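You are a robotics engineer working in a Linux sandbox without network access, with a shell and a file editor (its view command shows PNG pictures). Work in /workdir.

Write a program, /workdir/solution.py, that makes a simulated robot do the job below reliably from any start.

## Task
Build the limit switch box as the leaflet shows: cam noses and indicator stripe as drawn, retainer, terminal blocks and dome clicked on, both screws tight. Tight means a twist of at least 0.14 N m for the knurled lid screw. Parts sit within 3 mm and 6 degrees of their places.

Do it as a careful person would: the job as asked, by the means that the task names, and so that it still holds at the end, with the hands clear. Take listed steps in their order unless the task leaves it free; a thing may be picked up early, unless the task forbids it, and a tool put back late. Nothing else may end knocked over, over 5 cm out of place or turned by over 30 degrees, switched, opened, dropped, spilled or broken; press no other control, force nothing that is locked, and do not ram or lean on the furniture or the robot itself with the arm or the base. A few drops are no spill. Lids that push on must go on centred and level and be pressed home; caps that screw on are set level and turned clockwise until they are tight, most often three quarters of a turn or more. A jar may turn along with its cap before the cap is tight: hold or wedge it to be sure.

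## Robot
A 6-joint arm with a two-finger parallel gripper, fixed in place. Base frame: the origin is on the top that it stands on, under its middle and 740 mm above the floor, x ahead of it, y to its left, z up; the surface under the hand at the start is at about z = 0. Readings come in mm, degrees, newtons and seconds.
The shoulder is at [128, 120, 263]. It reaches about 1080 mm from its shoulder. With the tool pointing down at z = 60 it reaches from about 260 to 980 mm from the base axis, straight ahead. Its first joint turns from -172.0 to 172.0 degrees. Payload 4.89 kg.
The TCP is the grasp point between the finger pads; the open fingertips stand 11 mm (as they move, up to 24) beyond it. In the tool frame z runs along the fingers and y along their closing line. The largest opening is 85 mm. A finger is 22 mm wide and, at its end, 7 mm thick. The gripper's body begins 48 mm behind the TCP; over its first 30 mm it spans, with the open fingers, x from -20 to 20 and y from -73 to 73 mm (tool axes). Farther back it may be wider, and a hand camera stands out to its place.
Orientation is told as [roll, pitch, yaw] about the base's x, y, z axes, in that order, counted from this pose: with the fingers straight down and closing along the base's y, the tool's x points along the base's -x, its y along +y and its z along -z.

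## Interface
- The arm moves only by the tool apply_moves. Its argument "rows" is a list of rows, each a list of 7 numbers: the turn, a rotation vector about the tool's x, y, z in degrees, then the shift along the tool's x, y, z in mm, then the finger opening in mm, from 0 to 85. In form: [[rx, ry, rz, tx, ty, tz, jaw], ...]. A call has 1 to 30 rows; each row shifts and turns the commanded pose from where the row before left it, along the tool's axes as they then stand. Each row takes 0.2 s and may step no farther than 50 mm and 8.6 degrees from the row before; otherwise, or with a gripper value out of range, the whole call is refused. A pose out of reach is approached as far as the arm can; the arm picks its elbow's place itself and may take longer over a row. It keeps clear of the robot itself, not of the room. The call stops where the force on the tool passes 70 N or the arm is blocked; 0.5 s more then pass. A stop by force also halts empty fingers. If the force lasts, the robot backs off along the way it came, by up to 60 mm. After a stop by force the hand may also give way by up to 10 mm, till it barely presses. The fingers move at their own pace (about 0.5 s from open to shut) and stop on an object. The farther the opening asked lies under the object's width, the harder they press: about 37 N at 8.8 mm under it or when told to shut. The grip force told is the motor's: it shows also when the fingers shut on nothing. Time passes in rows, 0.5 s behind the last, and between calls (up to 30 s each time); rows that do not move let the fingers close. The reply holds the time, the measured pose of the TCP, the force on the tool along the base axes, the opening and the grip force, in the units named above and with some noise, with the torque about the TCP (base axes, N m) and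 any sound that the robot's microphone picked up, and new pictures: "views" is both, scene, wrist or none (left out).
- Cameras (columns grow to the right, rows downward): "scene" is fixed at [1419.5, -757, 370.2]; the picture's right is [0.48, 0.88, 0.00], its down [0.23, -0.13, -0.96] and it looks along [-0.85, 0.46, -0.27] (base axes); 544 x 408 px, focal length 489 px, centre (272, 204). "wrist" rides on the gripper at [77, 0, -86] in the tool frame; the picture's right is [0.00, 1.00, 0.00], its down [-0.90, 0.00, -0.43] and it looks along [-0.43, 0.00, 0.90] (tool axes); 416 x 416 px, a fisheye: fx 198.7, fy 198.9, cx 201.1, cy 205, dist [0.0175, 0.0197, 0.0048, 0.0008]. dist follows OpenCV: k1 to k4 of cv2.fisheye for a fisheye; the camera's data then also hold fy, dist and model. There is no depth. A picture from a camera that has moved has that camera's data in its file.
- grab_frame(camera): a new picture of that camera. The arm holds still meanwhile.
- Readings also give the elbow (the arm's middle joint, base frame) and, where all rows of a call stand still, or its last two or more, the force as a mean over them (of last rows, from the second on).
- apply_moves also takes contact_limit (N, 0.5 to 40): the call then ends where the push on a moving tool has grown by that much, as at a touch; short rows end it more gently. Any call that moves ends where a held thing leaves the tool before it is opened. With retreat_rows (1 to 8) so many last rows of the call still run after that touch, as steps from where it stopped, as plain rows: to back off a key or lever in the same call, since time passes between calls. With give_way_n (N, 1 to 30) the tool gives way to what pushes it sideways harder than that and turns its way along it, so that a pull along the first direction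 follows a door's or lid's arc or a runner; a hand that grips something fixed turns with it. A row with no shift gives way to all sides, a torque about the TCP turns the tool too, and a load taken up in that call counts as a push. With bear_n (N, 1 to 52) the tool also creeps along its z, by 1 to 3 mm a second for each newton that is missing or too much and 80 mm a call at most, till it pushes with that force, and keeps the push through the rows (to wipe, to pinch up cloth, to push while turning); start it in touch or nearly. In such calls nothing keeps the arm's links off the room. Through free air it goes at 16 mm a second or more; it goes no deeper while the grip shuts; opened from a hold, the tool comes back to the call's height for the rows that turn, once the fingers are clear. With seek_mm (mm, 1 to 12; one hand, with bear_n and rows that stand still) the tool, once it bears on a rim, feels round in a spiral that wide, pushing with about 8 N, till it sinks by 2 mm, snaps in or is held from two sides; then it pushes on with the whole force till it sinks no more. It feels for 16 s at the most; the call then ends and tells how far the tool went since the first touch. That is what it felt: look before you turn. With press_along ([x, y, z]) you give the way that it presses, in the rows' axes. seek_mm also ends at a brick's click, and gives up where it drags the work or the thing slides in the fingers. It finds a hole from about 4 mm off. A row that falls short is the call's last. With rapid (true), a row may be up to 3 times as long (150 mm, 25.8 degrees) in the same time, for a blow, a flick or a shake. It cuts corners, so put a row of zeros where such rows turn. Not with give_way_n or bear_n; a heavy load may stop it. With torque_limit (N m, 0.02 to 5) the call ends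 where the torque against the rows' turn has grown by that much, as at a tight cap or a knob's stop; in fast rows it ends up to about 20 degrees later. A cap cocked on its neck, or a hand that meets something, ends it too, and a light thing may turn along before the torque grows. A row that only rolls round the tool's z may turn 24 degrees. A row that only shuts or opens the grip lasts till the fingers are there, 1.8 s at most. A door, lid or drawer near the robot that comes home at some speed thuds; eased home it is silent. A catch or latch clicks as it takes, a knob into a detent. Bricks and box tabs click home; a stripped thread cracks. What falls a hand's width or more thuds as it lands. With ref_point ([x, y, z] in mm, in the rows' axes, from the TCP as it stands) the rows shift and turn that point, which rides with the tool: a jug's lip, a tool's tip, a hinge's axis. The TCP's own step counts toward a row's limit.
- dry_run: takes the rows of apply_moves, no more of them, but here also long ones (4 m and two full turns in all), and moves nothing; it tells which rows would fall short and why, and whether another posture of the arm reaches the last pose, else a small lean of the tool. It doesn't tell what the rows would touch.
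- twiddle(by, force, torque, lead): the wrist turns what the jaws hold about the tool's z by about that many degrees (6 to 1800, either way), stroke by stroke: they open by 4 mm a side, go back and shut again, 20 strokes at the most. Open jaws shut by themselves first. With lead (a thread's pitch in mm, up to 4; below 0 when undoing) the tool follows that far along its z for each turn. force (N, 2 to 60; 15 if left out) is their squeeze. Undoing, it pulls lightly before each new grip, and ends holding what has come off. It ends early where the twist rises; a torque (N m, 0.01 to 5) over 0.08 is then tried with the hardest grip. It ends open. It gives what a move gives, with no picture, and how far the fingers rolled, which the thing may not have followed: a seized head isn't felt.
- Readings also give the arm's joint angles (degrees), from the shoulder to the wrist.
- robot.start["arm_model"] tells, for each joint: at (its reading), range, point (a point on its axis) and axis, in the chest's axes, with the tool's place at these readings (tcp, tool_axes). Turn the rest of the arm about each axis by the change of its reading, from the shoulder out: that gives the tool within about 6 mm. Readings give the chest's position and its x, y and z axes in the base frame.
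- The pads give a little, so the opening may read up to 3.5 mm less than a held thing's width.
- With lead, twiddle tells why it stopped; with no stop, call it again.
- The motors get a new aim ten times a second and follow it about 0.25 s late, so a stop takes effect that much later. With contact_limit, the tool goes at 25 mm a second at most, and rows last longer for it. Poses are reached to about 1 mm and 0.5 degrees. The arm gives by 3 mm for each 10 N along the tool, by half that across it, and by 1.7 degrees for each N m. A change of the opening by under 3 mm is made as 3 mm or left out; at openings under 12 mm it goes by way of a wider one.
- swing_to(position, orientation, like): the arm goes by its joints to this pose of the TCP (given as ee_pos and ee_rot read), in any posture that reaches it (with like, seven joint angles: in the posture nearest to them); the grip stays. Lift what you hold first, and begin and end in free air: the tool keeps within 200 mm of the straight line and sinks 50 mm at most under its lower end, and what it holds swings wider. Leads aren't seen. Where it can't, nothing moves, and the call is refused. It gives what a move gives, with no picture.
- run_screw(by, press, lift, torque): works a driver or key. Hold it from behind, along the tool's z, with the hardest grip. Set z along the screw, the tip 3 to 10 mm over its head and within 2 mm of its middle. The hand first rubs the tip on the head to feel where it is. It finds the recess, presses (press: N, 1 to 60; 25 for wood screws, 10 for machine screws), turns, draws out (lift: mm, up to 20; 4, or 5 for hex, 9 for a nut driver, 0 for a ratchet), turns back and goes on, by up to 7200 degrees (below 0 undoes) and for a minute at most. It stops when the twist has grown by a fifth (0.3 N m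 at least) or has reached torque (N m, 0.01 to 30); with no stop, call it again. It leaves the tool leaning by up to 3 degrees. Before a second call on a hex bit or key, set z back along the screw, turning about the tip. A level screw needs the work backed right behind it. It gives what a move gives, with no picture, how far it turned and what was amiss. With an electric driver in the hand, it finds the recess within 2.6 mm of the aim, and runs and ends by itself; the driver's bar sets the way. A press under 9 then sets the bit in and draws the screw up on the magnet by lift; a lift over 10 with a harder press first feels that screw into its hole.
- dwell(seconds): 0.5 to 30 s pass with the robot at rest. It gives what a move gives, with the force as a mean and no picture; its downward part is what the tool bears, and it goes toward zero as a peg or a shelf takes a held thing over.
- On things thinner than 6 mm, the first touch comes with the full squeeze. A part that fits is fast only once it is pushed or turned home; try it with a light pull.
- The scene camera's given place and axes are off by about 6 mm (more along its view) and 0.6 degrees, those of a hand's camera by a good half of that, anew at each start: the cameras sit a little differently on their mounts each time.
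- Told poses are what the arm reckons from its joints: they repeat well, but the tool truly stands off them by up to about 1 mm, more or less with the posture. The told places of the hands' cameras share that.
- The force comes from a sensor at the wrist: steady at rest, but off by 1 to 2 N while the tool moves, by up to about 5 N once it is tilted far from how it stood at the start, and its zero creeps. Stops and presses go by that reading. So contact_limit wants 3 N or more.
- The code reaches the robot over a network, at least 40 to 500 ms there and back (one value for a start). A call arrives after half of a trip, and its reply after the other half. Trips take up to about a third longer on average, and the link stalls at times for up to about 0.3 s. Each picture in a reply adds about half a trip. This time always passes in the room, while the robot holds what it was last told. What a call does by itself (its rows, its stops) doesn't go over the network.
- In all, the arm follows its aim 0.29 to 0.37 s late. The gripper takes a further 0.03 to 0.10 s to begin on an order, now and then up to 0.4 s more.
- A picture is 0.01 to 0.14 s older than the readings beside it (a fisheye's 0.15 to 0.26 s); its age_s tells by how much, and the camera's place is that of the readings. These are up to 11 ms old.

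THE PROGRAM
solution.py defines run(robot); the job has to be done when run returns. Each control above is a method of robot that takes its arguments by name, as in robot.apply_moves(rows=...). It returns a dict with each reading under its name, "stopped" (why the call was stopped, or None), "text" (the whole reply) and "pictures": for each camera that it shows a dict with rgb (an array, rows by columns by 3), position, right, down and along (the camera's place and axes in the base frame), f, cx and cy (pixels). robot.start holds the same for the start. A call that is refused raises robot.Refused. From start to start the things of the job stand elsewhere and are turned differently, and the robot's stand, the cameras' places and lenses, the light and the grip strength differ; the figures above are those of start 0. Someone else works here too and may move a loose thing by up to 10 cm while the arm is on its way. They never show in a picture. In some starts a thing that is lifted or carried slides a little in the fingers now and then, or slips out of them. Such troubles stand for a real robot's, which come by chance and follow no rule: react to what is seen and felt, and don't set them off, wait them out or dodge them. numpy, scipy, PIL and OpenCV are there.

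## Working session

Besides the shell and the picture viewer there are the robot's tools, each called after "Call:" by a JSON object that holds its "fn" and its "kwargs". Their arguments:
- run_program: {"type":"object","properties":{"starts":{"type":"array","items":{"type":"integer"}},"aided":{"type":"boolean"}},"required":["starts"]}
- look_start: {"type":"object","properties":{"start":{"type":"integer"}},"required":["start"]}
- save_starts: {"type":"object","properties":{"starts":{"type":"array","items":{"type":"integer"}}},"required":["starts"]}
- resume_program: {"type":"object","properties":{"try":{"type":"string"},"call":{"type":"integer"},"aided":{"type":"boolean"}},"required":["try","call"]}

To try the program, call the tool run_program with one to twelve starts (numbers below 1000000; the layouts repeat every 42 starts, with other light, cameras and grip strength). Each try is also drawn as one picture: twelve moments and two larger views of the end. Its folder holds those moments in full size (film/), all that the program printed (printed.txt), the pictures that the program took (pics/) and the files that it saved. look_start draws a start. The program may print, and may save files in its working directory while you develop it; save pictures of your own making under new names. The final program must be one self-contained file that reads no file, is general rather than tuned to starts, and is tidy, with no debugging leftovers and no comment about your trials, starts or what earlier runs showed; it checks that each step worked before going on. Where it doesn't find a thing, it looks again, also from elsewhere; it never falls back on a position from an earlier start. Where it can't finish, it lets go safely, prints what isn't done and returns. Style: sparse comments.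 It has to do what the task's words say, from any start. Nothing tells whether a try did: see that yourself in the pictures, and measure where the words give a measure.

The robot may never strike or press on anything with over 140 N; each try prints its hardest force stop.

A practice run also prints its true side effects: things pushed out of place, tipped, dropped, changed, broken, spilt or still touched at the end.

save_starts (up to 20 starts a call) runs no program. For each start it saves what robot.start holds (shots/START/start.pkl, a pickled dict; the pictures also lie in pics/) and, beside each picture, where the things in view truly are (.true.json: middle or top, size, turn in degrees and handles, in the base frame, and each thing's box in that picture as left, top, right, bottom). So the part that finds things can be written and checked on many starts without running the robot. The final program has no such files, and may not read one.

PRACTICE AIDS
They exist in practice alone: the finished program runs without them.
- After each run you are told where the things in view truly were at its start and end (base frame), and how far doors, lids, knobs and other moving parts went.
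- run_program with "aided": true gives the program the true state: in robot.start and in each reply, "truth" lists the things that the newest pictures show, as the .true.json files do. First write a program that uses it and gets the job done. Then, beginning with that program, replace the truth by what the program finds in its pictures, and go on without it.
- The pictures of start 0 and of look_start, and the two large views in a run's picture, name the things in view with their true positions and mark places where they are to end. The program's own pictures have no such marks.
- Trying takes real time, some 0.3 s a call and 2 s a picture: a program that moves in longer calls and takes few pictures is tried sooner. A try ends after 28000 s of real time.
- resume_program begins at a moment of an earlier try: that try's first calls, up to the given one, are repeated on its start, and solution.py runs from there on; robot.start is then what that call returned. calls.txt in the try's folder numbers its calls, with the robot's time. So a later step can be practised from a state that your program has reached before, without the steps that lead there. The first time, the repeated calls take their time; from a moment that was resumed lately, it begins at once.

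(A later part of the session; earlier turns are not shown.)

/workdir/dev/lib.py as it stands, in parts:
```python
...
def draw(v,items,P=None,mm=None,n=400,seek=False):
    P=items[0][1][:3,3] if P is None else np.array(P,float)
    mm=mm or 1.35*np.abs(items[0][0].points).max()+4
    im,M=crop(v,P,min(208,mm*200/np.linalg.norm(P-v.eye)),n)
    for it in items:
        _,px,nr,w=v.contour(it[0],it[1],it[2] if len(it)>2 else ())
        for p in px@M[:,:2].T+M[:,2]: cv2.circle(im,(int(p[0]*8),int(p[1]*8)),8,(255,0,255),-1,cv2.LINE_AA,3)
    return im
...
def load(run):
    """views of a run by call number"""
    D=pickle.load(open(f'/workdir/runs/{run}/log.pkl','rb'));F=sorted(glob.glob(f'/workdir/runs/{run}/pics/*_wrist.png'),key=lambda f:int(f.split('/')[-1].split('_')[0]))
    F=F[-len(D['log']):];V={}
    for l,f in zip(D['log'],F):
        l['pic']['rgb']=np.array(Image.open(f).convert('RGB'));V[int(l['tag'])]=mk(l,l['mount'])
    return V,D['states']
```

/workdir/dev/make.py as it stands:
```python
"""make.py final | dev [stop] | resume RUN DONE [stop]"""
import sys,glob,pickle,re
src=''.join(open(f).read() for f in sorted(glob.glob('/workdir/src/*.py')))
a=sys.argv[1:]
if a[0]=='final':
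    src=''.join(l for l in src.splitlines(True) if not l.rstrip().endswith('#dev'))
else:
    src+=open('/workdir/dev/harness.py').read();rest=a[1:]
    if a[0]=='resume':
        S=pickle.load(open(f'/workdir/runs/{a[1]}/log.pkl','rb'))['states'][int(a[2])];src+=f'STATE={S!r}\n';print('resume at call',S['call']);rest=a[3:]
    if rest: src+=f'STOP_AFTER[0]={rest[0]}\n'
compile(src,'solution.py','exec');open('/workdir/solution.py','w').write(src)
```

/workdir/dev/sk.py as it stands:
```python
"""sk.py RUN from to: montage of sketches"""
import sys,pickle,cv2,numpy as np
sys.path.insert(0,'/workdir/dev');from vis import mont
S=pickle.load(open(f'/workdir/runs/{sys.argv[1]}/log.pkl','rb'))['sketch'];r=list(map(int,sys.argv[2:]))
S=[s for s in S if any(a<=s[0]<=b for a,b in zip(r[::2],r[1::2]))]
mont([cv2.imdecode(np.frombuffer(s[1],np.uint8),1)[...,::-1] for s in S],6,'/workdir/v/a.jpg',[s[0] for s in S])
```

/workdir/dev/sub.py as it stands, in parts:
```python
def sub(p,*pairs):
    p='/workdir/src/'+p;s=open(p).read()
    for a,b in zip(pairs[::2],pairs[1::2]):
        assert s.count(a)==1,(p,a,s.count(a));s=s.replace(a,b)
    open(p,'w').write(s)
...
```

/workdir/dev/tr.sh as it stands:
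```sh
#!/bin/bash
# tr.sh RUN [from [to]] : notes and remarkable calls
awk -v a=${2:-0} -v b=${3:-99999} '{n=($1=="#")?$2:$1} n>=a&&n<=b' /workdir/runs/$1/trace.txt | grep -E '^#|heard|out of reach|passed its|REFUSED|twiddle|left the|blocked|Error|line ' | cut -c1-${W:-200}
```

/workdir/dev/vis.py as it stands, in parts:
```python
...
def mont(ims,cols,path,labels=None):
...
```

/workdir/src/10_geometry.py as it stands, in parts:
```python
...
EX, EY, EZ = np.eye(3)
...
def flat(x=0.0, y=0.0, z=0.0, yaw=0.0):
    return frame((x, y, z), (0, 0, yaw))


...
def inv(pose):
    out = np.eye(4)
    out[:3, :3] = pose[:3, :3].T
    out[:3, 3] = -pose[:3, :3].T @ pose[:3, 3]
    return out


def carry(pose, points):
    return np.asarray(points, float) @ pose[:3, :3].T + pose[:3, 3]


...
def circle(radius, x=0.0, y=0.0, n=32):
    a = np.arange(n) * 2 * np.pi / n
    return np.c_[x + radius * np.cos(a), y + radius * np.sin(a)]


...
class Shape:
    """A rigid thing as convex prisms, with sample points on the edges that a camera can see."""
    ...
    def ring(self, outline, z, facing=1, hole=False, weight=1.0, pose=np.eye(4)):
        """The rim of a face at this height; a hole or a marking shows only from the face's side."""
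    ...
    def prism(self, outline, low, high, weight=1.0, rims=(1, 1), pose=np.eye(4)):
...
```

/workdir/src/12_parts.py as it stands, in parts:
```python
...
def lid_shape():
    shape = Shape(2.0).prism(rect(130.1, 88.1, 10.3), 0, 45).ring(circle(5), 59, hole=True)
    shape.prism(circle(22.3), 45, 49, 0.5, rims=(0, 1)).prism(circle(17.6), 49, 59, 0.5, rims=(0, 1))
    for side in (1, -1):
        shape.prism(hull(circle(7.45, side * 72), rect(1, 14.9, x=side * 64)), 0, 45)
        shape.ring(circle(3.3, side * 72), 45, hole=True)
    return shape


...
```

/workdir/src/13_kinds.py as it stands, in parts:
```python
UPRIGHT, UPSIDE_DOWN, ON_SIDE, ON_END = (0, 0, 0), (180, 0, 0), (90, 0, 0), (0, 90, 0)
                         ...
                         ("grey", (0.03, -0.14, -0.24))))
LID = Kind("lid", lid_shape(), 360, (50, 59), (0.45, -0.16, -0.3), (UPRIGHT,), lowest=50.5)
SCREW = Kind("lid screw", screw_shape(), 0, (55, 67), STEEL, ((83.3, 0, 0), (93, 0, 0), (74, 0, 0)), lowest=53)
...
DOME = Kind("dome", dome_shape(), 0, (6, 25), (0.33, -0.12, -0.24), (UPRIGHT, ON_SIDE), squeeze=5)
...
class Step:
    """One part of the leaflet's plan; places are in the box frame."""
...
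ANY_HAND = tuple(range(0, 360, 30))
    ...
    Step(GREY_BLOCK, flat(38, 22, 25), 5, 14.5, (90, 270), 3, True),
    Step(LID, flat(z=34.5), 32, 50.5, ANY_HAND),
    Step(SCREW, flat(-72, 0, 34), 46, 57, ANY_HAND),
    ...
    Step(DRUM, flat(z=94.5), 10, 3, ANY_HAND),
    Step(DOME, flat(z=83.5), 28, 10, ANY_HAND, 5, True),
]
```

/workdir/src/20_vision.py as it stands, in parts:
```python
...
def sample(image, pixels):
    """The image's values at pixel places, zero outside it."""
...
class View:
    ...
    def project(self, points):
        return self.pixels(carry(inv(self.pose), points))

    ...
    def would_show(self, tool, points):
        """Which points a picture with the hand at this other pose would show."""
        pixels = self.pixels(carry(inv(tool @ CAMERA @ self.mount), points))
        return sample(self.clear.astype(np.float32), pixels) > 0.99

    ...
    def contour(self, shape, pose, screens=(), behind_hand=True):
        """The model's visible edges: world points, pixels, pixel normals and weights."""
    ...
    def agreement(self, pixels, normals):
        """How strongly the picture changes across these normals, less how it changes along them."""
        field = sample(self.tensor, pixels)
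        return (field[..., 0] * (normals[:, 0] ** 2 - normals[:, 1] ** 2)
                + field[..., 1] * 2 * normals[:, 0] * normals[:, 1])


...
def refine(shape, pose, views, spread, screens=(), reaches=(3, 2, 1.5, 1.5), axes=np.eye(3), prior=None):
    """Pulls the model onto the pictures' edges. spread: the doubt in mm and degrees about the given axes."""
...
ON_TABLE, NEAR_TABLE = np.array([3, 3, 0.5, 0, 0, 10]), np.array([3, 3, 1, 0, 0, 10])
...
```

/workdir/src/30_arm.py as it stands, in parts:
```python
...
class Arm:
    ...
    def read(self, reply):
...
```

View /workdir/v/a.jpg

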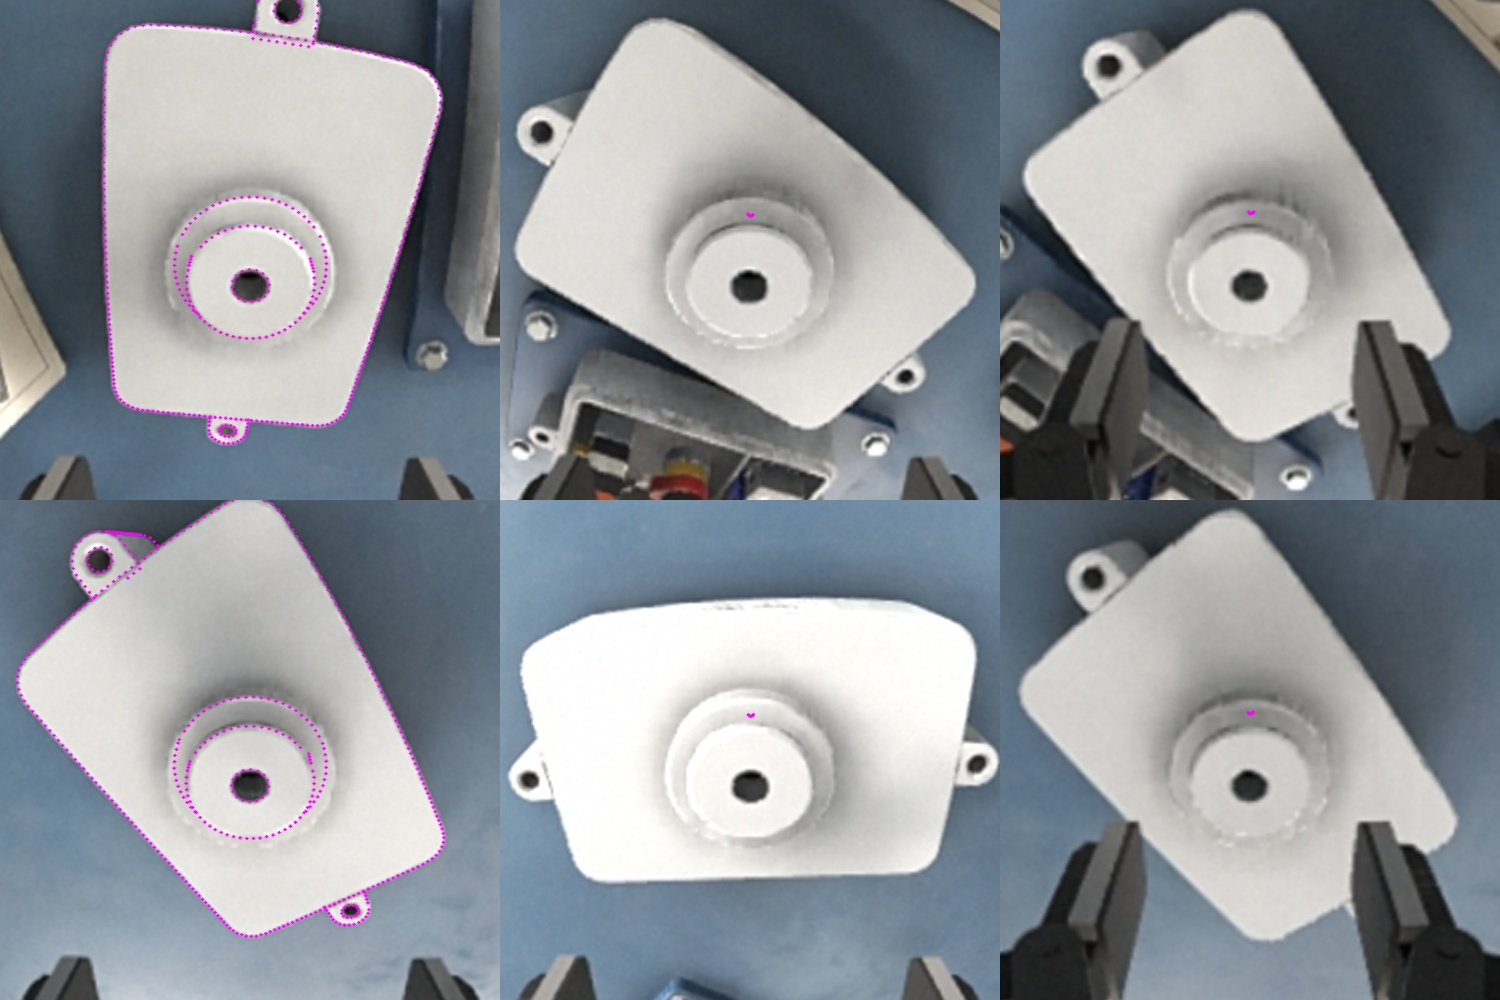

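```bash
cd /workdir && cat > /tmp/a.py <<'E'
exec(open('/workdir/dev/lib.py').read())
V,S=load('018_start9')
p1=flat(477.9,127.1,-1.2,-147);p2=flat(481,-197.5,-1,172)
sets=[]
for cs,p in (((423,425,427),p1),((437,439,441),p2)):
    vs=[V[c] for c in cs];p=refine(LID.shape,p,vs,NEAR_TABLE);print(p[:3,3]);sets.append((vs,p))
def sc(r,z):
    s=Shape(1.).ring(circle(r,n=64),z,hole=True);t=0
    for vs,p in sets:
        for v in vs:
            _,px,nr,w=v.contour(s,p,[(Shape().prism(circle(17),45,58.5,0),p)] if z<58 and r>19 else []);t+=v.agreement(px,nr).mean()
    return t/6
for R,Z in ((np.arange(22,25.1,.5),np.arange(44,57)),(np.arange(16,19.1,.5),np.arange(55,63)),(np.arange(4,6.1,.5),np.arange(55,63))):
    print(R)
    for z in Z: print(z,np.array([sc(r,z) for r in R]))
E
python3 /tmp/a.py; python3 - <<'E'
import json
d=json.load(open('/workdir/shots/0/pics/000_scene.true.json'))
for t in (d if isinstance(d,list) else d.get('things',d)):
    if any(k in str(t)[:60] for k in ('lid','dome','drum','leaf','hous','box')): print(t)
E
```

```text
[477.92 127.09  -1.15]
[ 480.93 -197.54   -0.97]
[22.  22.5 23.  23.5 24.  24.5 25. ]
44 [0.32 0.27 0.28 0.32 0.34 0.32 0.31]
45 [0.35 0.28 0.27 0.32 0.36 0.33 0.3 ]
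46 [0.39 0.32 0.28 0.31 0.35 0.35 0.3 ]
47 [0.4  0.37 0.32 0.31 0.34 0.35 0.33]
48 [0.39 0.4  0.36 0.32 0.34 0.37 0.32]
49 [0.38 0.4  0.39 0.37 0.34 0.33 0.28]
50 [0.34 0.39 0.42 0.4  0.33 0.28 0.24]
51 [0.32 0.38 0.41 0.4  0.33 0.25 0.23]
52 [0.29 0.32 0.35 0.37 0.35 0.28 0.24]
53 [0.24 0.24 0.29 0.37 0.39 0.34 0.27]
54 [0.19 0.21 0.26 0.37 0.43 0.4  0.29]
55 [0.17 0.21 0.25 0.36 0.46 0.42 0.29]
56 [0.18 0.22 0.27 0.35 0.43 0.39 0.28]
[16.  16.5 17.  17.5 18.  18.5 19. ]
55 [0.41 0.42 0.37 0.34 0.37 0.37 0.35]
56 [0.41 0.46 0.46 0.4  0.39 0.41 0.39]
57 [0.43 0.5  0.53 0.49 0.43 0.42 0.37]
58 [0.46 0.52 0.58 0.58 0.49 0.37 0.28]
59 [0.49 0.54 0.62 0.62 0.49 0.3  0.18]
60 [0.51 0.58 0.61 0.56 0.42 0.27 0.16]
61 [0.51 0.57 0.54 0.45 0.35 0.29 0.22]
62 [0.45 0.49 0.45 0.38 0.33 0.32 0.28]
[4.  4.5 5.  5.5 6. ]
55 [0.5  0.49 0.45 0.43 0.41]
56 [0.61 0.66 0.67 0.62 0.53]
57 [0.71 0.81 0.85 0.79 0.66]
58 [0.83 0.91 0.93 0.91 0.79]
59 [0.89 0.95 0.96 0.96 0.88]
60 [0.81 0.93 0.95 0.95 0.87]
61 [0.63 0.83 0.9  0.88 0.74]
62 [0.55 0.63 0.75 0.71 0.58]
{'name': 'switch box lid', 'centre': [290.0, -202.0, 30.0], 'size': [159.0, 88.0, 59.0], 'yaw': -7.0, 'tilt': 0, 'foot_top_z': [0.0, 59.0], 'box': [231, 189, 276, 220]}
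{'name': 'indicator drum', 'centre': [919.0, -429.0, 8.0], 'size': [30.0, 30.0, 16.0], 'yaw': 111.0, 'tilt': 0, 'foot_top_z': [0.0, 16.0], 'box': [297, 331, 319, 353]}
{'name': 'knurled lid screw', 'centre': [731.0, -153.0, 6.0], 'size': [17.0, 17.0, 67.0], 'yaw': -67.0, 'tilt': 84, 'foot_top_z': [-6.0, 19.0], 'box': [375, 250, 387, 261]}
{'name': 'knurled lid screw', 'centre': [894.0, -336.0, 6.0], 'size': [17.0, 17.0, 67.0], 'yaw': 118.0, 'tilt': 84, 'foot_top_z': [-6.0, 19.0], 'box': [337, 311, 362, 332]}
```

```bash
cd /workdir && cat > /tmp/a.py <<'E'
exec(open('/workdir/dev/lib.py').read())
ims=[];lab=[]
V,S=load('018_start9')
p=flat(477.9,127.1,-1.2,33)
def face(v,p,side,s=3):
    X,Z=np.meshgrid(np.arange(-60,60,1/s),np.arange(45,0,-1/s));P=carry(p@flat(yaw=90-90*side),np.dstack([X,0*X-44,Z]))
    return sample(v.rgb,v.project(P))
R=[]
for c,v in V.items():
    if c>426: break
    for side in (1,-1):
        q=p@flat(yaw=90-90*side);m=carry(q,[0,-44,22]);px=v.project(np.array([m,m+EZ]));
        if carry(inv(q),v.eye)[1]<-60 and v.would_show(v.tool,m[None])[0]: R.append((np.linalg.norm(px[0]-px[1]),c,side))
for side in (1,-1):
  for r,c,s in sorted([x for x in R if x[2]==side])[::-1][:24:3]: ims.append(face(V[c],p,s));lab.append(f'{c} {s} {r:.2f}')
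mont(ims,4,'v/a.jpg',lab)
E
python3 /tmp/a.py
```

```text
(no output)
```

View /workdir/v/a.jpg

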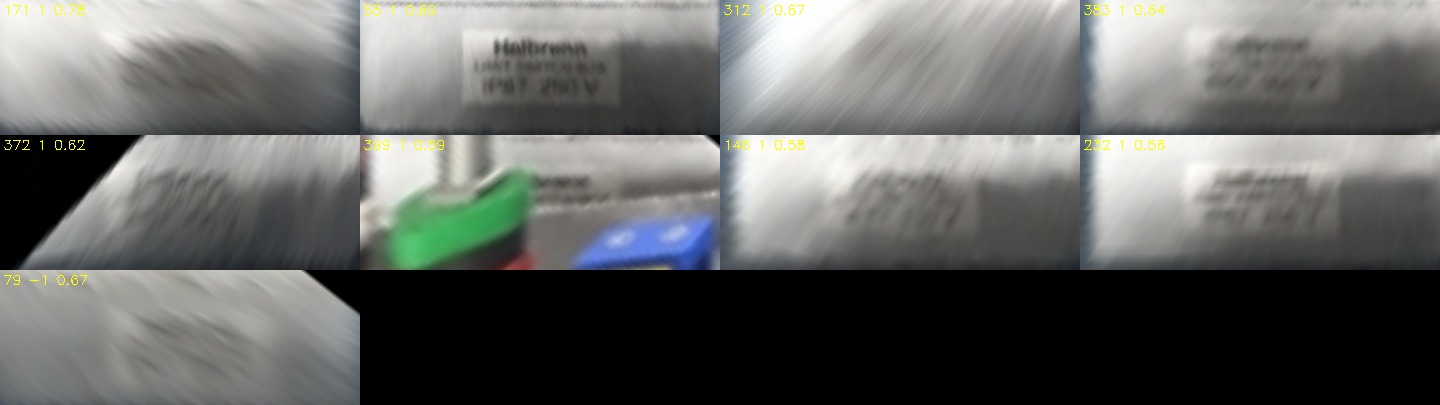

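```bash
cd /workdir && cat > /tmp/a.py <<'E'
exec(open('/workdir/dev/lib.py').read())
ims=[];lab=[]
def face(v,p,side,s=2.5):
    X,Z=np.meshgrid(np.arange(-60,60,1/s),np.arange(45,0,-1/s));P=carry(p@flat(yaw=90-90*side),np.dstack([X,0*X-44,Z]))
    return sample(v.rgb,v.project(P))
for run in ('017_start9','016_start13','016_start25','016_start3','016_start34','016_start41','016_start8'):
  try: V,S=load(run)
  except Exception as e: print(run,repr(e));continue
  if not S: print(run,'no state');continue
  p=[np.array(t[1]) for t in S[min(S)]['things'] if t[0]=='lid'][0]
  R=[]
  for c,v in V.items():
    for side in (1,-1):
        q=p@flat(yaw=90-90*side);m=carry(q,[0,-44,22]);px=v.project(np.array([m,m+q[:3,0],m+EZ]));
        if carry(inv(q),v.eye)[1]<-60 and v.would_show(v.tool,m[None])[0]: R.append((abs(np.linalg.det(px[1:]-px[0]))**.5,c,side))
  for side in (1,-1):
    for r,c,s in sorted([x for x in R if x[2]==side])[::-1][:2]: ims.append(face(V[c],p,s));lab.append(f'{run[4:]} {c} {s} {r:.2f}')
mont(ims,4,'v/a.jpg',lab)
E
python3 /tmp/a.py
```

```text
016_start13 TypeError('list indices must be integers or slices, not str')
016_start25 TypeError('list indices must be integers or slices, not str')
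016_start3 TypeError('list indices must be integers or slices, not str')
016_start34 TypeError('list indices must be integers or slices, not str')
016_start41 TypeError('list indices must be integers or slices, not str')
016_start8 TypeError('list indices must be integers or slices, not str')
```

View /workdir/v/a.jpg

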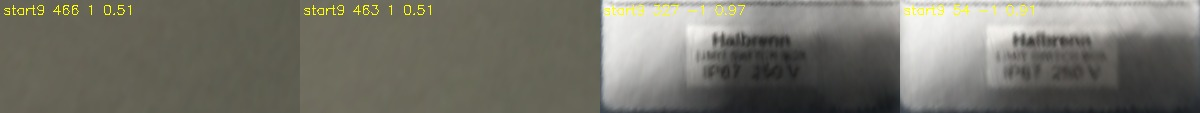

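```bash
cd /workdir && cat > /tmp/a.py <<'E'
exec(open('/workdir/dev/lib.py').read())
V,S=load('018_start9')
p=flat(477.9,127.1,-1.2,33)
ims=[draw(V[c],[(LID.shape,p)],P=p[:3,3]+[0,0,25],mm=90,n=450) for c in (79,81,83)]
for c in (79,81,83): print(carry(inv(p),V[c].eye))
mont(ims,3,'v/a.jpg')
E
python3 /tmp/a.py; ls v | head -50
```

```text
[188.77  89.64 193.36]
[130.87   2.65 193.75]
[112.61  55.81 213.22]
a.jpg
a.png
b.jpg
b.png
```

View /workdir/v/a.jpg

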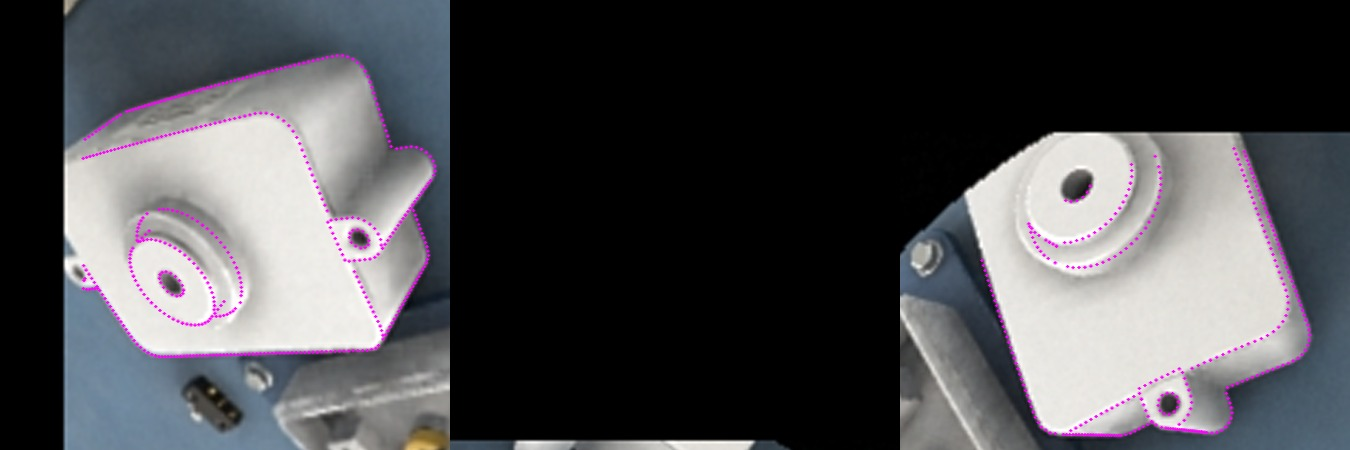

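```bash
cd /workdir && cat dev/sub.py && cat > /tmp/e.py <<'E'
exec(open('/workdir/dev/sub.py').read())
sub('12_parts',"shape.prism(circle(22.3), 45, 49, 0.5, rims=(0, 1)).prism(circle(17.6), 49, 59, 0.5, rims=(0, 1))","shape.prism(circle(23.9), 45, 55, 0.4, rims=(0, 1)).prism(circle(17.3), 55, 59, 0.5, rims=(0, 1))")
sub('13_kinds','lid_shape(), 360, (50, 59), (0.45, -0.16, -0.3), (UPRIGHT,), lowest=50.5)','lid_shape(), 180, (46, 55), (0.45, -0.16, -0.3), (UPRIGHT,), lowest=47)',
 'Step(LID, flat(z=34.5), 32, 50.5, ANY_HAND)','Step(LID, flat(z=34.5), 72, 47, ANY_HAND)',
 'Step(DOME, flat(z=83.5), 28, 10, ANY_HAND, 5, True)','Step(DOME, flat(z=89.5), 23, 10, ANY_HAND, 4, True)')
E
python3 /tmp/e.py; python3 dev/make.py resume 018_start9 12
```

```text
def sub(p,*pairs):
    p='/workdir/src/'+p;s=open(p).read()
    for a,b in zip(pairs[::2],pairs[1::2]):
        assert s.count(a)==1,(p,a,s.count(a));s=s.replace(a,b)
    open(p,'w').write(s)
def between(p,a,b,new):
    p='/workdir/src/'+p;s=open(p).read();i=s.index(a);j=s.index(b,i) if b else len(s);open(p,'w').write(s[:i]+new+s[j:])
resume at call 421Traceback (most recent call last):
  File "/tmp/e.py", line 2, in <module>
    sub('12_parts',"shape.prism(circle(22.3), 45, 49, 0.5, rims=(0, 1)).prism(circle(17.6), 49, 59, 0.5, rims=(0, 1))","shape.prism(circle(23.9), 45, 55, 0.4, rims=(0, 1)).prism(circle(17.3), 55, 59, 0.5, rims=(0, 1))")
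    ~~~^^^^^^^^^^^^^^^^^^^^^^^^^^^^^^^^^^^^^^^^^^^^^^^^^^^^^^^^^^^^^^^^^^^^^^^^^^^^^^^^^^^^^^^^^^^^^^^^^^^^^^^^^^^^^^^^^^^^^^^^^^^^^^^^^^^^^^^^^^^^^^^^^^^^^^^^^^^^^^^^^^^^^^^^^^^^^^^^^^^^^^^^^^^^^^^^^^^^^^^^^^^^^^^^^^^^
  File "<string>", line 2, in sub
FileNotFoundError: [Errno 2] No such file or directory: '/workdir/src/12_parts'
```

```bash
cd /workdir && sed -i "s#p='/workdir/src/'+p;#p='/workdir/src/'+p.removesuffix('.py')+'.py';#g" dev/sub.py && sed -i 's/Step(LID, flat(z=34.5), 72/Step(LID, flat(z=34.5), 32/' /tmp/e.py && python3 /tmp/e.py; python3 dev/make.py resume 018_start9 12
```

```text
resume at call 421
```

Call:
{"fn": "resume_program", "kwargs": {"try": "018_start9", "call": 421}}

```text
start 9: the program ran to its end; ended at 1488 s after 190 calls; force stops 1, the hardest at 70 N; side effects: none; picture: runs/019_start9/film.png
truly, at the start (base frame, mm): shaft bush middle [750.0, 366.0, 9.0], turned -163.0 degrees; cam shaft middle [615.0, 255.0, 51.0], turned 45.0 degrees; red cam middle [820.0, 294.0, 5.0], turned 2.0 degrees; cam spacer middle [954.0, 124.0, 5.0], turned 1.0 degrees; green cam middle [714.0, 52.0, 5.0], turned -118.0 degrees; microswitch middle [451.0, -30.0, 5.0], turned -129.0 degrees; microswitch middle [224.0, -297.0, 5.0], turned 110.0 degrees; switch insulator middle [614.0, -119.0, 4.0], turned 76.0 degrees; switch box lid middle [478.0, 127.0, 30.0], turned 33.0 degrees; indicator drum middle [746.0, 452.0, 8.0], turned 15.0 degrees; switch retainer middle [376.0, -257.0, 6.0], turned 65.0 degrees; grey terminal block middle [897.0, 22.0, 8.0], turned -13.0 degrees; blue terminal block middle [850.0, 111.0, 8.0], turned -155.0 degrees; yellow terminal block middle [676.0, 389.0, 8.0], turned -96.0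 degrees; knurled lid screw middle [823.0, 55.0, 6.0], turned 167.0 degrees; knurled lid screw middle [752.0, 155.0, 6.0], turned -25.0 degrees
truly, at the end (base frame, mm): switch box lid middle [580.0, 56.0, 64.0], turned 45.0 degrees; indicator drum middle [580.0, 56.0, 101.0], turned 45.0 degrees; knurled lid screw middle [529.0, 6.0, 59.0], turned 145.0 degrees; knurled lid screw middle [631.0, 107.0, 59.0], turned 177.0 degrees; clear dome middle [580.0, 56.0, 102.0], turned 74.0 degrees; limit switch box leaflet middle [422.0, 371.0, 133.0], turned 51.0 degrees
calls 611 pics 54 real 591 cpu 65 done 17 mishaps 0
```

```bash
cd /workdir && W=260 dev/tr.sh 019_start9
```

```text
# 427 examine [477.5 127.4  28. ] {lid:(0.84 0.84)}
# 427 found lid [477.8 127.3  -1.1] -147 0 0.84
# 427 fitting 0 0 0 62
# 429 pre 0.83 0.84 [ 0.2 -0.2  0.3]
# 432 closed 47.8 46.9 37.7
# 433 held 0.77 [ 0.5 -0.1 -0.1] [ 0.  -0.   0.1]
# 436 firm 0.74 [ 0. -0. -0.] [ 0. -0.  0.]
# 436 loose 0.75 [-0.1 -0.  -0.1] [ 0.  -0.3 -0. ]
# 436 drift 0.71 [ 0.1 -0.1  0. ] 0.03
# 438 gap -0.6 [0.1 0.1]
# 439 press 8 -0.6 False
# 446 inspect lid 0.72 [ 0.3  0.1 -0.8] [ 0.1  0.1 -0.3]
# 446 CHECKPOINT 13 t 900.4 real 37 cpu 4
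# 450 examine [825.   51.2  12. ] {shaft:(0.33 0.33), insulato:(0.33 0.31), grey ter:(0.28 0.28), lid scre:(0.67 0.67), dome:(0.18 0.17)}
# 450 found lid screw [790.1  62.9   1.5] 77 83 0.67
# 450 staging 233 0 0 31
# 452 pre 0.65 0.67 [-0.2 -0.4  0.2]
# 455 closed 17.2 17.2 37.7
# 464 examine [781.8  26.5   6.2] {lid scre:(0.72 0.72)}
# 464 found lid screw [750.4  37.7   1.7] 70 83 0.72
# 464 fitting 72 40 -43 33
# 466 pre 0.74 0.72 [-0.4  0.1 -0.2]
# 469 closed 17.2 17.6 37.6
# 470 held 0.25 [ 0.4 -0.3 -0.2] [ 0.5 -0.   0.7]
# 473 firm 0.33 [0.1 0.1 0. ] [-0.  -0.   0.9]
# 473 loose 0.36 [ 0.8  0.1 -0. ] [-0.   0.   0.7]
# 473 drift 0.59 [-0.1  0.1  0.6] 0.02
# 475 gap 45.0 [0.4 0.4]
# 478 gap -5.8 [-1.1 -0.4]
# 479 press 8 -6.0 False
# 487 inspect lid screw 0.58 [ 1.  -0.3 -4.9] [ 0.1 -0.4 -0. ]
490 twiddle {by:1080, force:15, torque:0.2, lead:0.8} t=1064.4 p=[529.0, 5.3, 106.2] r=[-0.6, 0.3, -165.3] F=[0.23, -0.71, -1.72] T=[0.11, 0.01, -0.01] o=26.0 g=0.2 fingers rolled: 1020.0 | strokes: 7
492 twiddle {by:1080, force:15, torque:0.2, lead:0.8} t=1107.5 p=[529.4, 5.3, 105.0] r=[0.1, 0.0, -14.2] F=[1.05, 0.27, -1.1] T=[-0.02, 0.11, 0.0] o=26.0 g=0.1 fingers rolled: 440.0 | strokes: 5 | stopped: the twist at the wrist rose to the torque asked for
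494 twiddle {by:1080, force:15, torque:0.2, lead:0.8} t=1118.3 p=[529.5, 5.3, 105.0] r=[0.0, 0.0, -13.7] F=[-0.06, -1.16, -0.93] T=[0.2, -0.03, -0.01] o=26.0 g=0.0 fingers rolled: 0.0 | strokes: 2 | stopped: the twist at the wrist rose to the torque asked for
# 500 inspect lid screw 0.48 [-0.5  2.1 -3.6] [-0.2  0.1  0. ]
# 500 CHECKPOINT 14 t 1127.5 real 231 cpu 22
# 504 examine [750.  156.2  12. ] {shaft:(0.32 0.32), insulato:(0.34 0.3), grey ter:(0.25 0.25), lid scre:(0.65 0.65), dome:(0.2 0.2)}
# 504 found lid screw [782.2 140.4   1.7] -115 83 0.65
# 504 fitting 61 40 -43 31
# 506 pre 0.67 0.65 [ 0.2 -0.8 -0.1]
# 509 closed 17.2 17.2 37.7
# 510 held 0.61 [ 0.5 -0.2 -0.3] [-0.1 -0.  -0.1]
# 513 firm 0.52 [0.2 0.9 0. ] [-0.  -0.   0.9]
# 513 loose 0.61 [-17.    1.   10.5] [  0.3 -16.9   2. ]
# 513 drift 0.67 [-0.2 -0.4  0.1] 0.09
# 515 gap -0.0 [-0.2  0.4]
# 516 press 8 -3.9 False
# 525 inspect lid screw 0.57 [-0.3 -0.3 -4.7] [-0.3  0.3 -0. ]
528 twiddle {by:1080, force:15, torque:0.2, lead:0.8} t=1258.6 p=[631.3, 107.7, 106.0] r=[0.7, -0.2, -155.6] F=[-0.49, -0.55, -0.68] T=[0.09, -0.11, 0.0] o=26.0 g=0.1 fingers rolled: 1010.0 | strokes: 7
530 twiddle {by:1080, force:15, torque:0.2, lead:0.8} t=1303.2 p=[631.0, 107.3, 104.7] r=[-0.7, -0.8, -27.5] F=[0.0, -0.37, -1.09] T=[0.03, 0.0, -0.02] o=26.0 g=0.0 fingers rolled: 447.0 | strokes: 5 | stopped: the twist at the wrist rose to the torque asked f
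532 twiddle {by:1080, force:15, torque:0.2, lead:0.8} t=1314.1 p=[631.0, 107.1, 104.8] r=[-0.4, -0.8, -29.3] F=[0.51, 0.11, -1.28] T=[-0.01, 0.02, 0.0] o=26.0 g=0.1 fingers rolled: 0.0 | strokes: 2 | stopped: the twist at the wrist rose to the torque asked for
# 539 inspect lid screw 0.42 [ 0.2 -1.4 -4.6] [0.4 0.4 0. ]
# 539 CHECKPOINT 15 t 1328.2 real 396 cpu 33
# 544 examine [747.5 452.5  12. ] {bush:(0.25 0.23), yellow t:(0.31 0.31), indicato:(0.82 0.82)}
# 544 found indicator drum [746.8 452.1  -0.2] 14 0 0.82
# 544 fitting 0 0 0 44
# 546 pre 0.85 0.82 [-0.  -0.3 -0.1]
# 549 closed 29.9 29.9 37.8
# 550 held 0.66 [ 0.2 -0.1  0. ] [ 0. -0.  0.]
# 553 firm 0.65 [-0.1  0.   0. ] [0.  0.  0.1]
# 553 loose 0.69 [ 0. -0.  0.] [ 0.   1.2 -0. ]
# 553 drift 0.73 [-0.  -0.7 -0.1] 0.09
# 555 gap -1.0 [0.4 0.1]
# 556 press 8 -1.0 False
# 563 inspect indicator drum 0.71 [ 0.1 -0.6 -1.3] [-0.1  0.5  0.1]
# 563 CHECKPOINT 16 t 1378.0 real 454 cpu 43
# 568 examine [ 221.2 -180.    12. ] {shaft:(0.09 0.09), insulato:(0.2 0.2), grey ter:(0.18 0.18), lid scre:(0.14 0.14), dome:(0.61 0.61)}
# 568 found dome [ 224.9 -179.2   -1.3] -1 0 0.61
# 568 staging 17 16 16 55
# 570 pre 0.58 0.61 [-1.  -0.2  0.6]
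# 573 closed 41.2 41.1 18.4
# 582 examine [ 491.1 -187.7   10.8] {dome:(0.56 0.56)}
# 582 found dome [ 490.6 -187.3   -1.4] 1 0 0.56
# 582 fitting 0 0 0 55
# 584 pre 0.52 0.56 [-0.2  0.3  0.3]
# 587 closed 41.2 41.6 18.9
# 588 held 0.53 [ 0.3 -0.  -0. ] [ 0.  -0.   0.3]
# 591 firm 0.38 [-0.1 -0.1 -0. ] [ 0. -0.  0.]
# 591 loose 0.42 [-0.7 -0.1  0. ] [ 0. -1.  0.]
# 591 drift 0.56 [-0.3 -0.5 -0.2] 0.13
# 593 gap 0.3 [0. 0.]
# 594 press 18 -5.9 False
# 601 inspect dome 0.56 [-0.2 -0.3  0.9] [-0.3 -0.3  0. ]
# 604 press 18 1.7 False
605 apply_m {bear_n:30, n:8, j:0} t=1477.8 p=[579.2, 56.7, 138.4] r=[-0.1, 0.0, -15.1] F=[-7.83, 0.52, 28.22] T=[0.1, 0.24, 0.0] o=0.0 g=27.8 heard: snap
# 605 press 30 0.5 True
# 611 inspect dome 0.58 [-0.3  0.  -0.8] [-0.8 -0.2  0. ]
# 611 CHECKPOINT 17 t 1488.4 real 591 cpu 65
```

View /workdir/runs/019_start9/film.png

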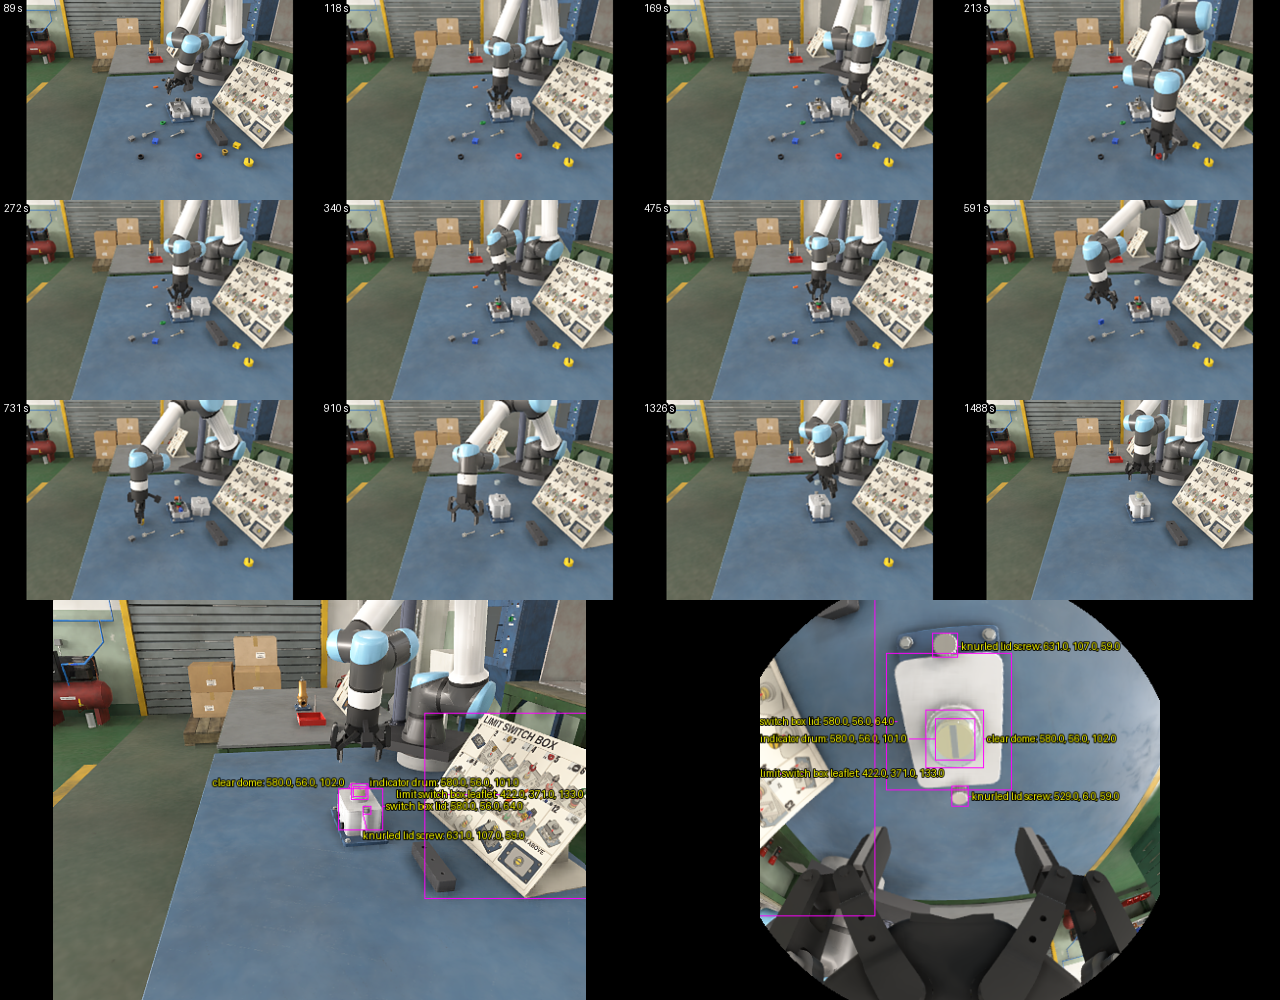

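```bash
cd /workdir && grep -n -i -E 'force on|70 N|passed|blocked' runs/019_start9/trace.txt | cut -c1-300; sed -n '/^47[1-9] /p;/^48[0-9] /p;/^49[0-6] /p;/^51[1-9] /p;/^59[1-8] /p' runs/019_start9/trace.txt | cut -c1-260; python3 dev/sk.py 019_start9 470 539
```

```text
471 apply_m {n:5, j:0} t=959.5 p=[820.3, 9.6, 66.8] r=[0.0, 40.1, -31.6] F=[-0.1, 0.54, -0.27] T=[-0.07, 0.05, 0.06] o=17.6 g=37.7 
472 apply_m {n:19, j:0} t=964.1 p=[512.8, 10.6, 167.2] r=[-0.4, -42.9, -14.9] F=[0.59, -1.42, -1.18] T=[0.07, -0.11, 0.04] o=17.6 g=37.6 
473 pic 15
474 apply_m {n:4, j:0} t=965.7 p=[513.7, 11.3, 161.6] r=[-1.4, -43.0, -13.8] F=[0.49, -1.66, -1.8] T=[0.1, -0.17, 0.13] o=17.6 g=37.4 
475 apply_m {contact_limit:5, n:14, j:0} t=967.0 p=[514.0, 11.3, 157.5] r=[-1.4, -43.0, -13.8] F=[0.8, -1.8, -0.5] T=[0.18, -0.27, 0.18] o=17.6 g=38.6 stopped in row 3: touch
476 apply_m {bear_n:10, seek_mm:3, n:3, j:0} t=978.0 p=[512.4, 10.5, 106.6] r=[-1.0, -45.3, -15.1] F=[0.44, -2.54, 3.19] T=[0.01, -0.26, 0.04] o=17.2 g=38.1 the tool went since the first touch: [-1.5, -0.9, -50.8] | stopped in row 3: it sank and bears again, o
477 apply_m {bear_n:2, n:4, j:0} t=979.5 p=[512.4, 10.5, 106.6] r=[-1.0, -45.3, -15.1] F=[0.62, -1.07, 1.48] T=[0.02, -0.23, 0.03] o=17.2 g=37.4 
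478 apply_m {contact_limit:5, n:1, j:0} t=980.7 p=[512.5, 10.5, 106.7] r=[-1.1, -45.2, -15.0] F=[1.2, -2.1, -1.8] T=[0.17, -0.1, 0.15] o=17.2 g=37.9 stopped in row 1: touch
479 apply_m {bear_n:8, n:8, j:0} t=983.0 p=[512.5, 10.5, 106.5] r=[-1.0, -45.5, -15.1] F=[0.26, -1.79, 6.85] T=[0.11, -0.3, 0.14] o=17.2 g=37.6 
480 apply_m {bear_n:2, n:5, j:0} t=984.6 p=[512.6, 10.4, 106.5] r=[-1.0, -45.3, -15.1] F=[0.71, -1.82, 2.44] T=[0.12, -0.23, 0.14] o=17.2 g=37.4 
481 apply_m {n:3, j:24} t=986.1 p=[512.2, 10.4, 104.8] r=[-1.0, -45.3, -15.1] F=[0.77, -1.67, -0.49] T=[0.16, -0.05, 0.14] o=24.0 g=0.1 
482 apply_m {n:6, j:24} t=988.0 p=[512.6, 11.0, 175.3] r=[-1.0, -45.3, -15.1] F=[0.88, -1.92, -2.08] T=[0.19, -0.15, 0.17] o=24.0 g=0.1 
483 apply_m {n:4, j:24} t=989.4 p=[512.3, 9.4, 177.9] r=[-1.0, -45.3, -15.1] F=[0.56, -1.28, -2.14] T=[0.08, -0.28, 0.09] o=24.0 g=0.1 
484 apply_m {n:8, j:85} t=992.1 p=[562.6, -6.8, 146.0] r=[-0.1, -14.8, -20.2] F=[0.57, -1.21, -1.33] T=[0.1, 0.02, 0.02] o=85.1 g=0.0 
485 pic 16
486 apply_m {n:19, j:85} t=996.6 p=[522.7, 40.7, 146.0] r=[0.0, -15.0, 99.9] F=[0.79, 0.08, -1.38] T=[0.04, 0.18, 0.04] o=85.1 g=0.1 
487 pic 17
488 apply_m {n:23, j:27} t=1002.4 p=[529.7, 6.3, 135.5] r=[-0.3, 0.0, -45.0] F=[0.39, 0.09, -1.25] T=[-0.04, 0.01, 0.03] o=27.5 g=0.0 
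489 apply_m {contact_limit:5, n:7, j:27} t=1004.5 p=[529.5, 6.3, 109.9] r=[-0.3, 0.1, -45.0] F=[0.3, -0.2, -0.1] T=[0.02, 0.03, 0.02] o=27.5 g=0.1 
490 twiddle {by:1080, force:15, torque:0.2, lead:0.8} t=1064.4 p=[529.0, 5.3, 106.2] r=[-0.6, 0.3, -165.3] F=[0.23, -0.71, -1.72] T=[0.11, 0.01, -0.01] o=26.0 g=0.2 fingers rolled: 1020.0 | strokes: 7
491 pic 18
492 twiddle {by:1080, force:15, torque:0.2, lead:0.8} t=1107.5 p=[529.4, 5.3, 105.0] r=[0.1, 0.0, -14.2] F=[1.05, 0.27, -1.1] T=[-0.02, 0.11, 0.0] o=26.0 g=0.1 fingers rolled: 440.0 | strokes: 5 | stopped: the twist at the wrist rose to the torque asked for
493 pic 19
494 twiddle {by:1080, force:15, torque:0.2, lead:0.8} t=1118.3 p=[529.5, 5.3, 105.0] r=[0.0, 0.0, -13.7] F=[-0.06, -1.16, -0.93] T=[0.2, -0.03, -0.01] o=26.0 g=0.0 fingers rolled: 0.0 | strokes: 2 | stopped: the twist at the wrist rose to the torque asked for
495 pic 20
496 apply_m {n:5, j:27} t=1120.1 p=[528.9, 5.5, 145.3] r=[0.0, 0.0, -13.7] F=[0.17, -0.33, -1.51] T=[0.05, 0.04, -0.03] o=26.0 g=0.0 
511 apply_m {n:5, j:0} t=1156.1 p=[714.3, 172.2, 67.6] r=[-0.2, 39.9, 154.2] F=[0.53, -1.74, -1.99] T=[0.13, -0.14, 0.09] o=17.2 g=38.2 
512 apply_m {n:26, j:0} t=1162.0 p=[616.1, 102.7, 164.8] r=[0.3, -43.3, 14.6] F=[0.98, -1.59, -1.75] T=[0.23, -0.07, 0.15] o=17.2 g=37.9 
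513 pic 27
514 apply_m {n:4, j:0} t=1163.6 p=[615.7, 102.4, 160.5] r=[-0.4, -43.4, 15.6] F=[0.33, -1.02, -2.35] T=[0.23, -0.24, 0.09] o=17.2 g=37.6 
515 apply_m {contact_limit:5, n:14, j:0} t=1167.3 p=[615.3, 102.6, 111.1] r=[-0.3, -43.5, 15.6] F=[0.6, -0.5, -1.7] T=[0.13, -0.11, 0.01] o=17.2 g=37.8 stopped in row 14: touch
516 apply_m {bear_n:8, n:8, j:0} t=1169.5 p=[614.9, 102.5, 107.2] r=[-0.3, -44.0, 15.7] F=[-2.8, 1.84, 5.13] T=[0.22, -0.38, 0.06] o=17.2 g=37.4 
517 apply_m {bear_n:2, n:5, j:0} t=1171.2 p=[614.9, 102.5, 107.3] r=[-0.3, -43.7, 15.7] F=[-2.55, 2.07, 3.25] T=[0.22, -0.28, 0.08] o=17.2 g=38.0 
518 apply_m {n:3, j:23} t=1173.1 p=[614.8, 102.5, 107.3] r=[-0.2, -43.8, 15.7] F=[0.22, -0.56, -1.8] T=[0.12, -0.23, 0.01] o=23.1 g=0.1 
519 apply_m {n:6, j:23} t=1175.0 p=[616.0, 101.7, 177.0] r=[-0.5, -43.3, 15.8] F=[0.81, -0.97, -2.26] T=[0.17, -0.22, 0.04] o=23.1 g=0.1 
591 pic 49
592 apply_m {n:4, j:36} t=1449.6 p=[579.6, 56.0, 146.5] r=[0.0, -0.1, -15.2] F=[0.33, 0.35, -1.39] T=[-0.07, 0.0, 0.01] o=41.6 g=18.8 
593 apply_m {contact_limit:5, n:8, j:36} t=1452.0 p=[579.6, 56.0, 121.0] r=[0.0, -0.1, -15.2] F=[-0.2, 0.5, -0.7] T=[-0.04, 0.06, 0.01] o=41.6 g=18.9 stopped in row 8: touch
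594 apply_m {bear_n:18, n:8, j:36} t=1454.3 p=[580.6, 56.0, 114.8] r=[-0.1, -0.2, -15.2] F=[-2.45, 0.15, 13.33] T=[0.08, 0.21, -0.01] o=41.1 g=18.2 
595 apply_m {bear_n:2, n:5, j:36} t=1456.0 p=[580.4, 55.8, 115.0] r=[-0.1, -0.1, -15.2] F=[0.19, 0.08, 4.69] T=[0.02, 0.09, 0.0] o=41.1 g=17.7 
596 apply_m {n:3, j:48} t=1457.4 p=[580.3, 55.8, 114.6] r=[-0.1, -0.1, -15.2] F=[0.55, -0.42, -0.06] T=[0.07, 0.05, 0.01] o=47.5 g=0.2 
597 apply_m {n:5, j:48} t=1459.1 p=[579.8, 55.9, 162.1] r=[-0.1, -0.1, -15.2] F=[0.43, -0.41, -1.54] T=[0.02, 0.07, -0.01] o=47.5 g=0.1 
598 apply_m {n:6, j:85} t=1461.7 p=[613.3, 43.7, 180.7] r=[0.1, -14.9, -19.9] F=[0.85, -0.32, -1.41] T=[0.0, 0.01, -0.01] o=85.1 g=0.0 
```

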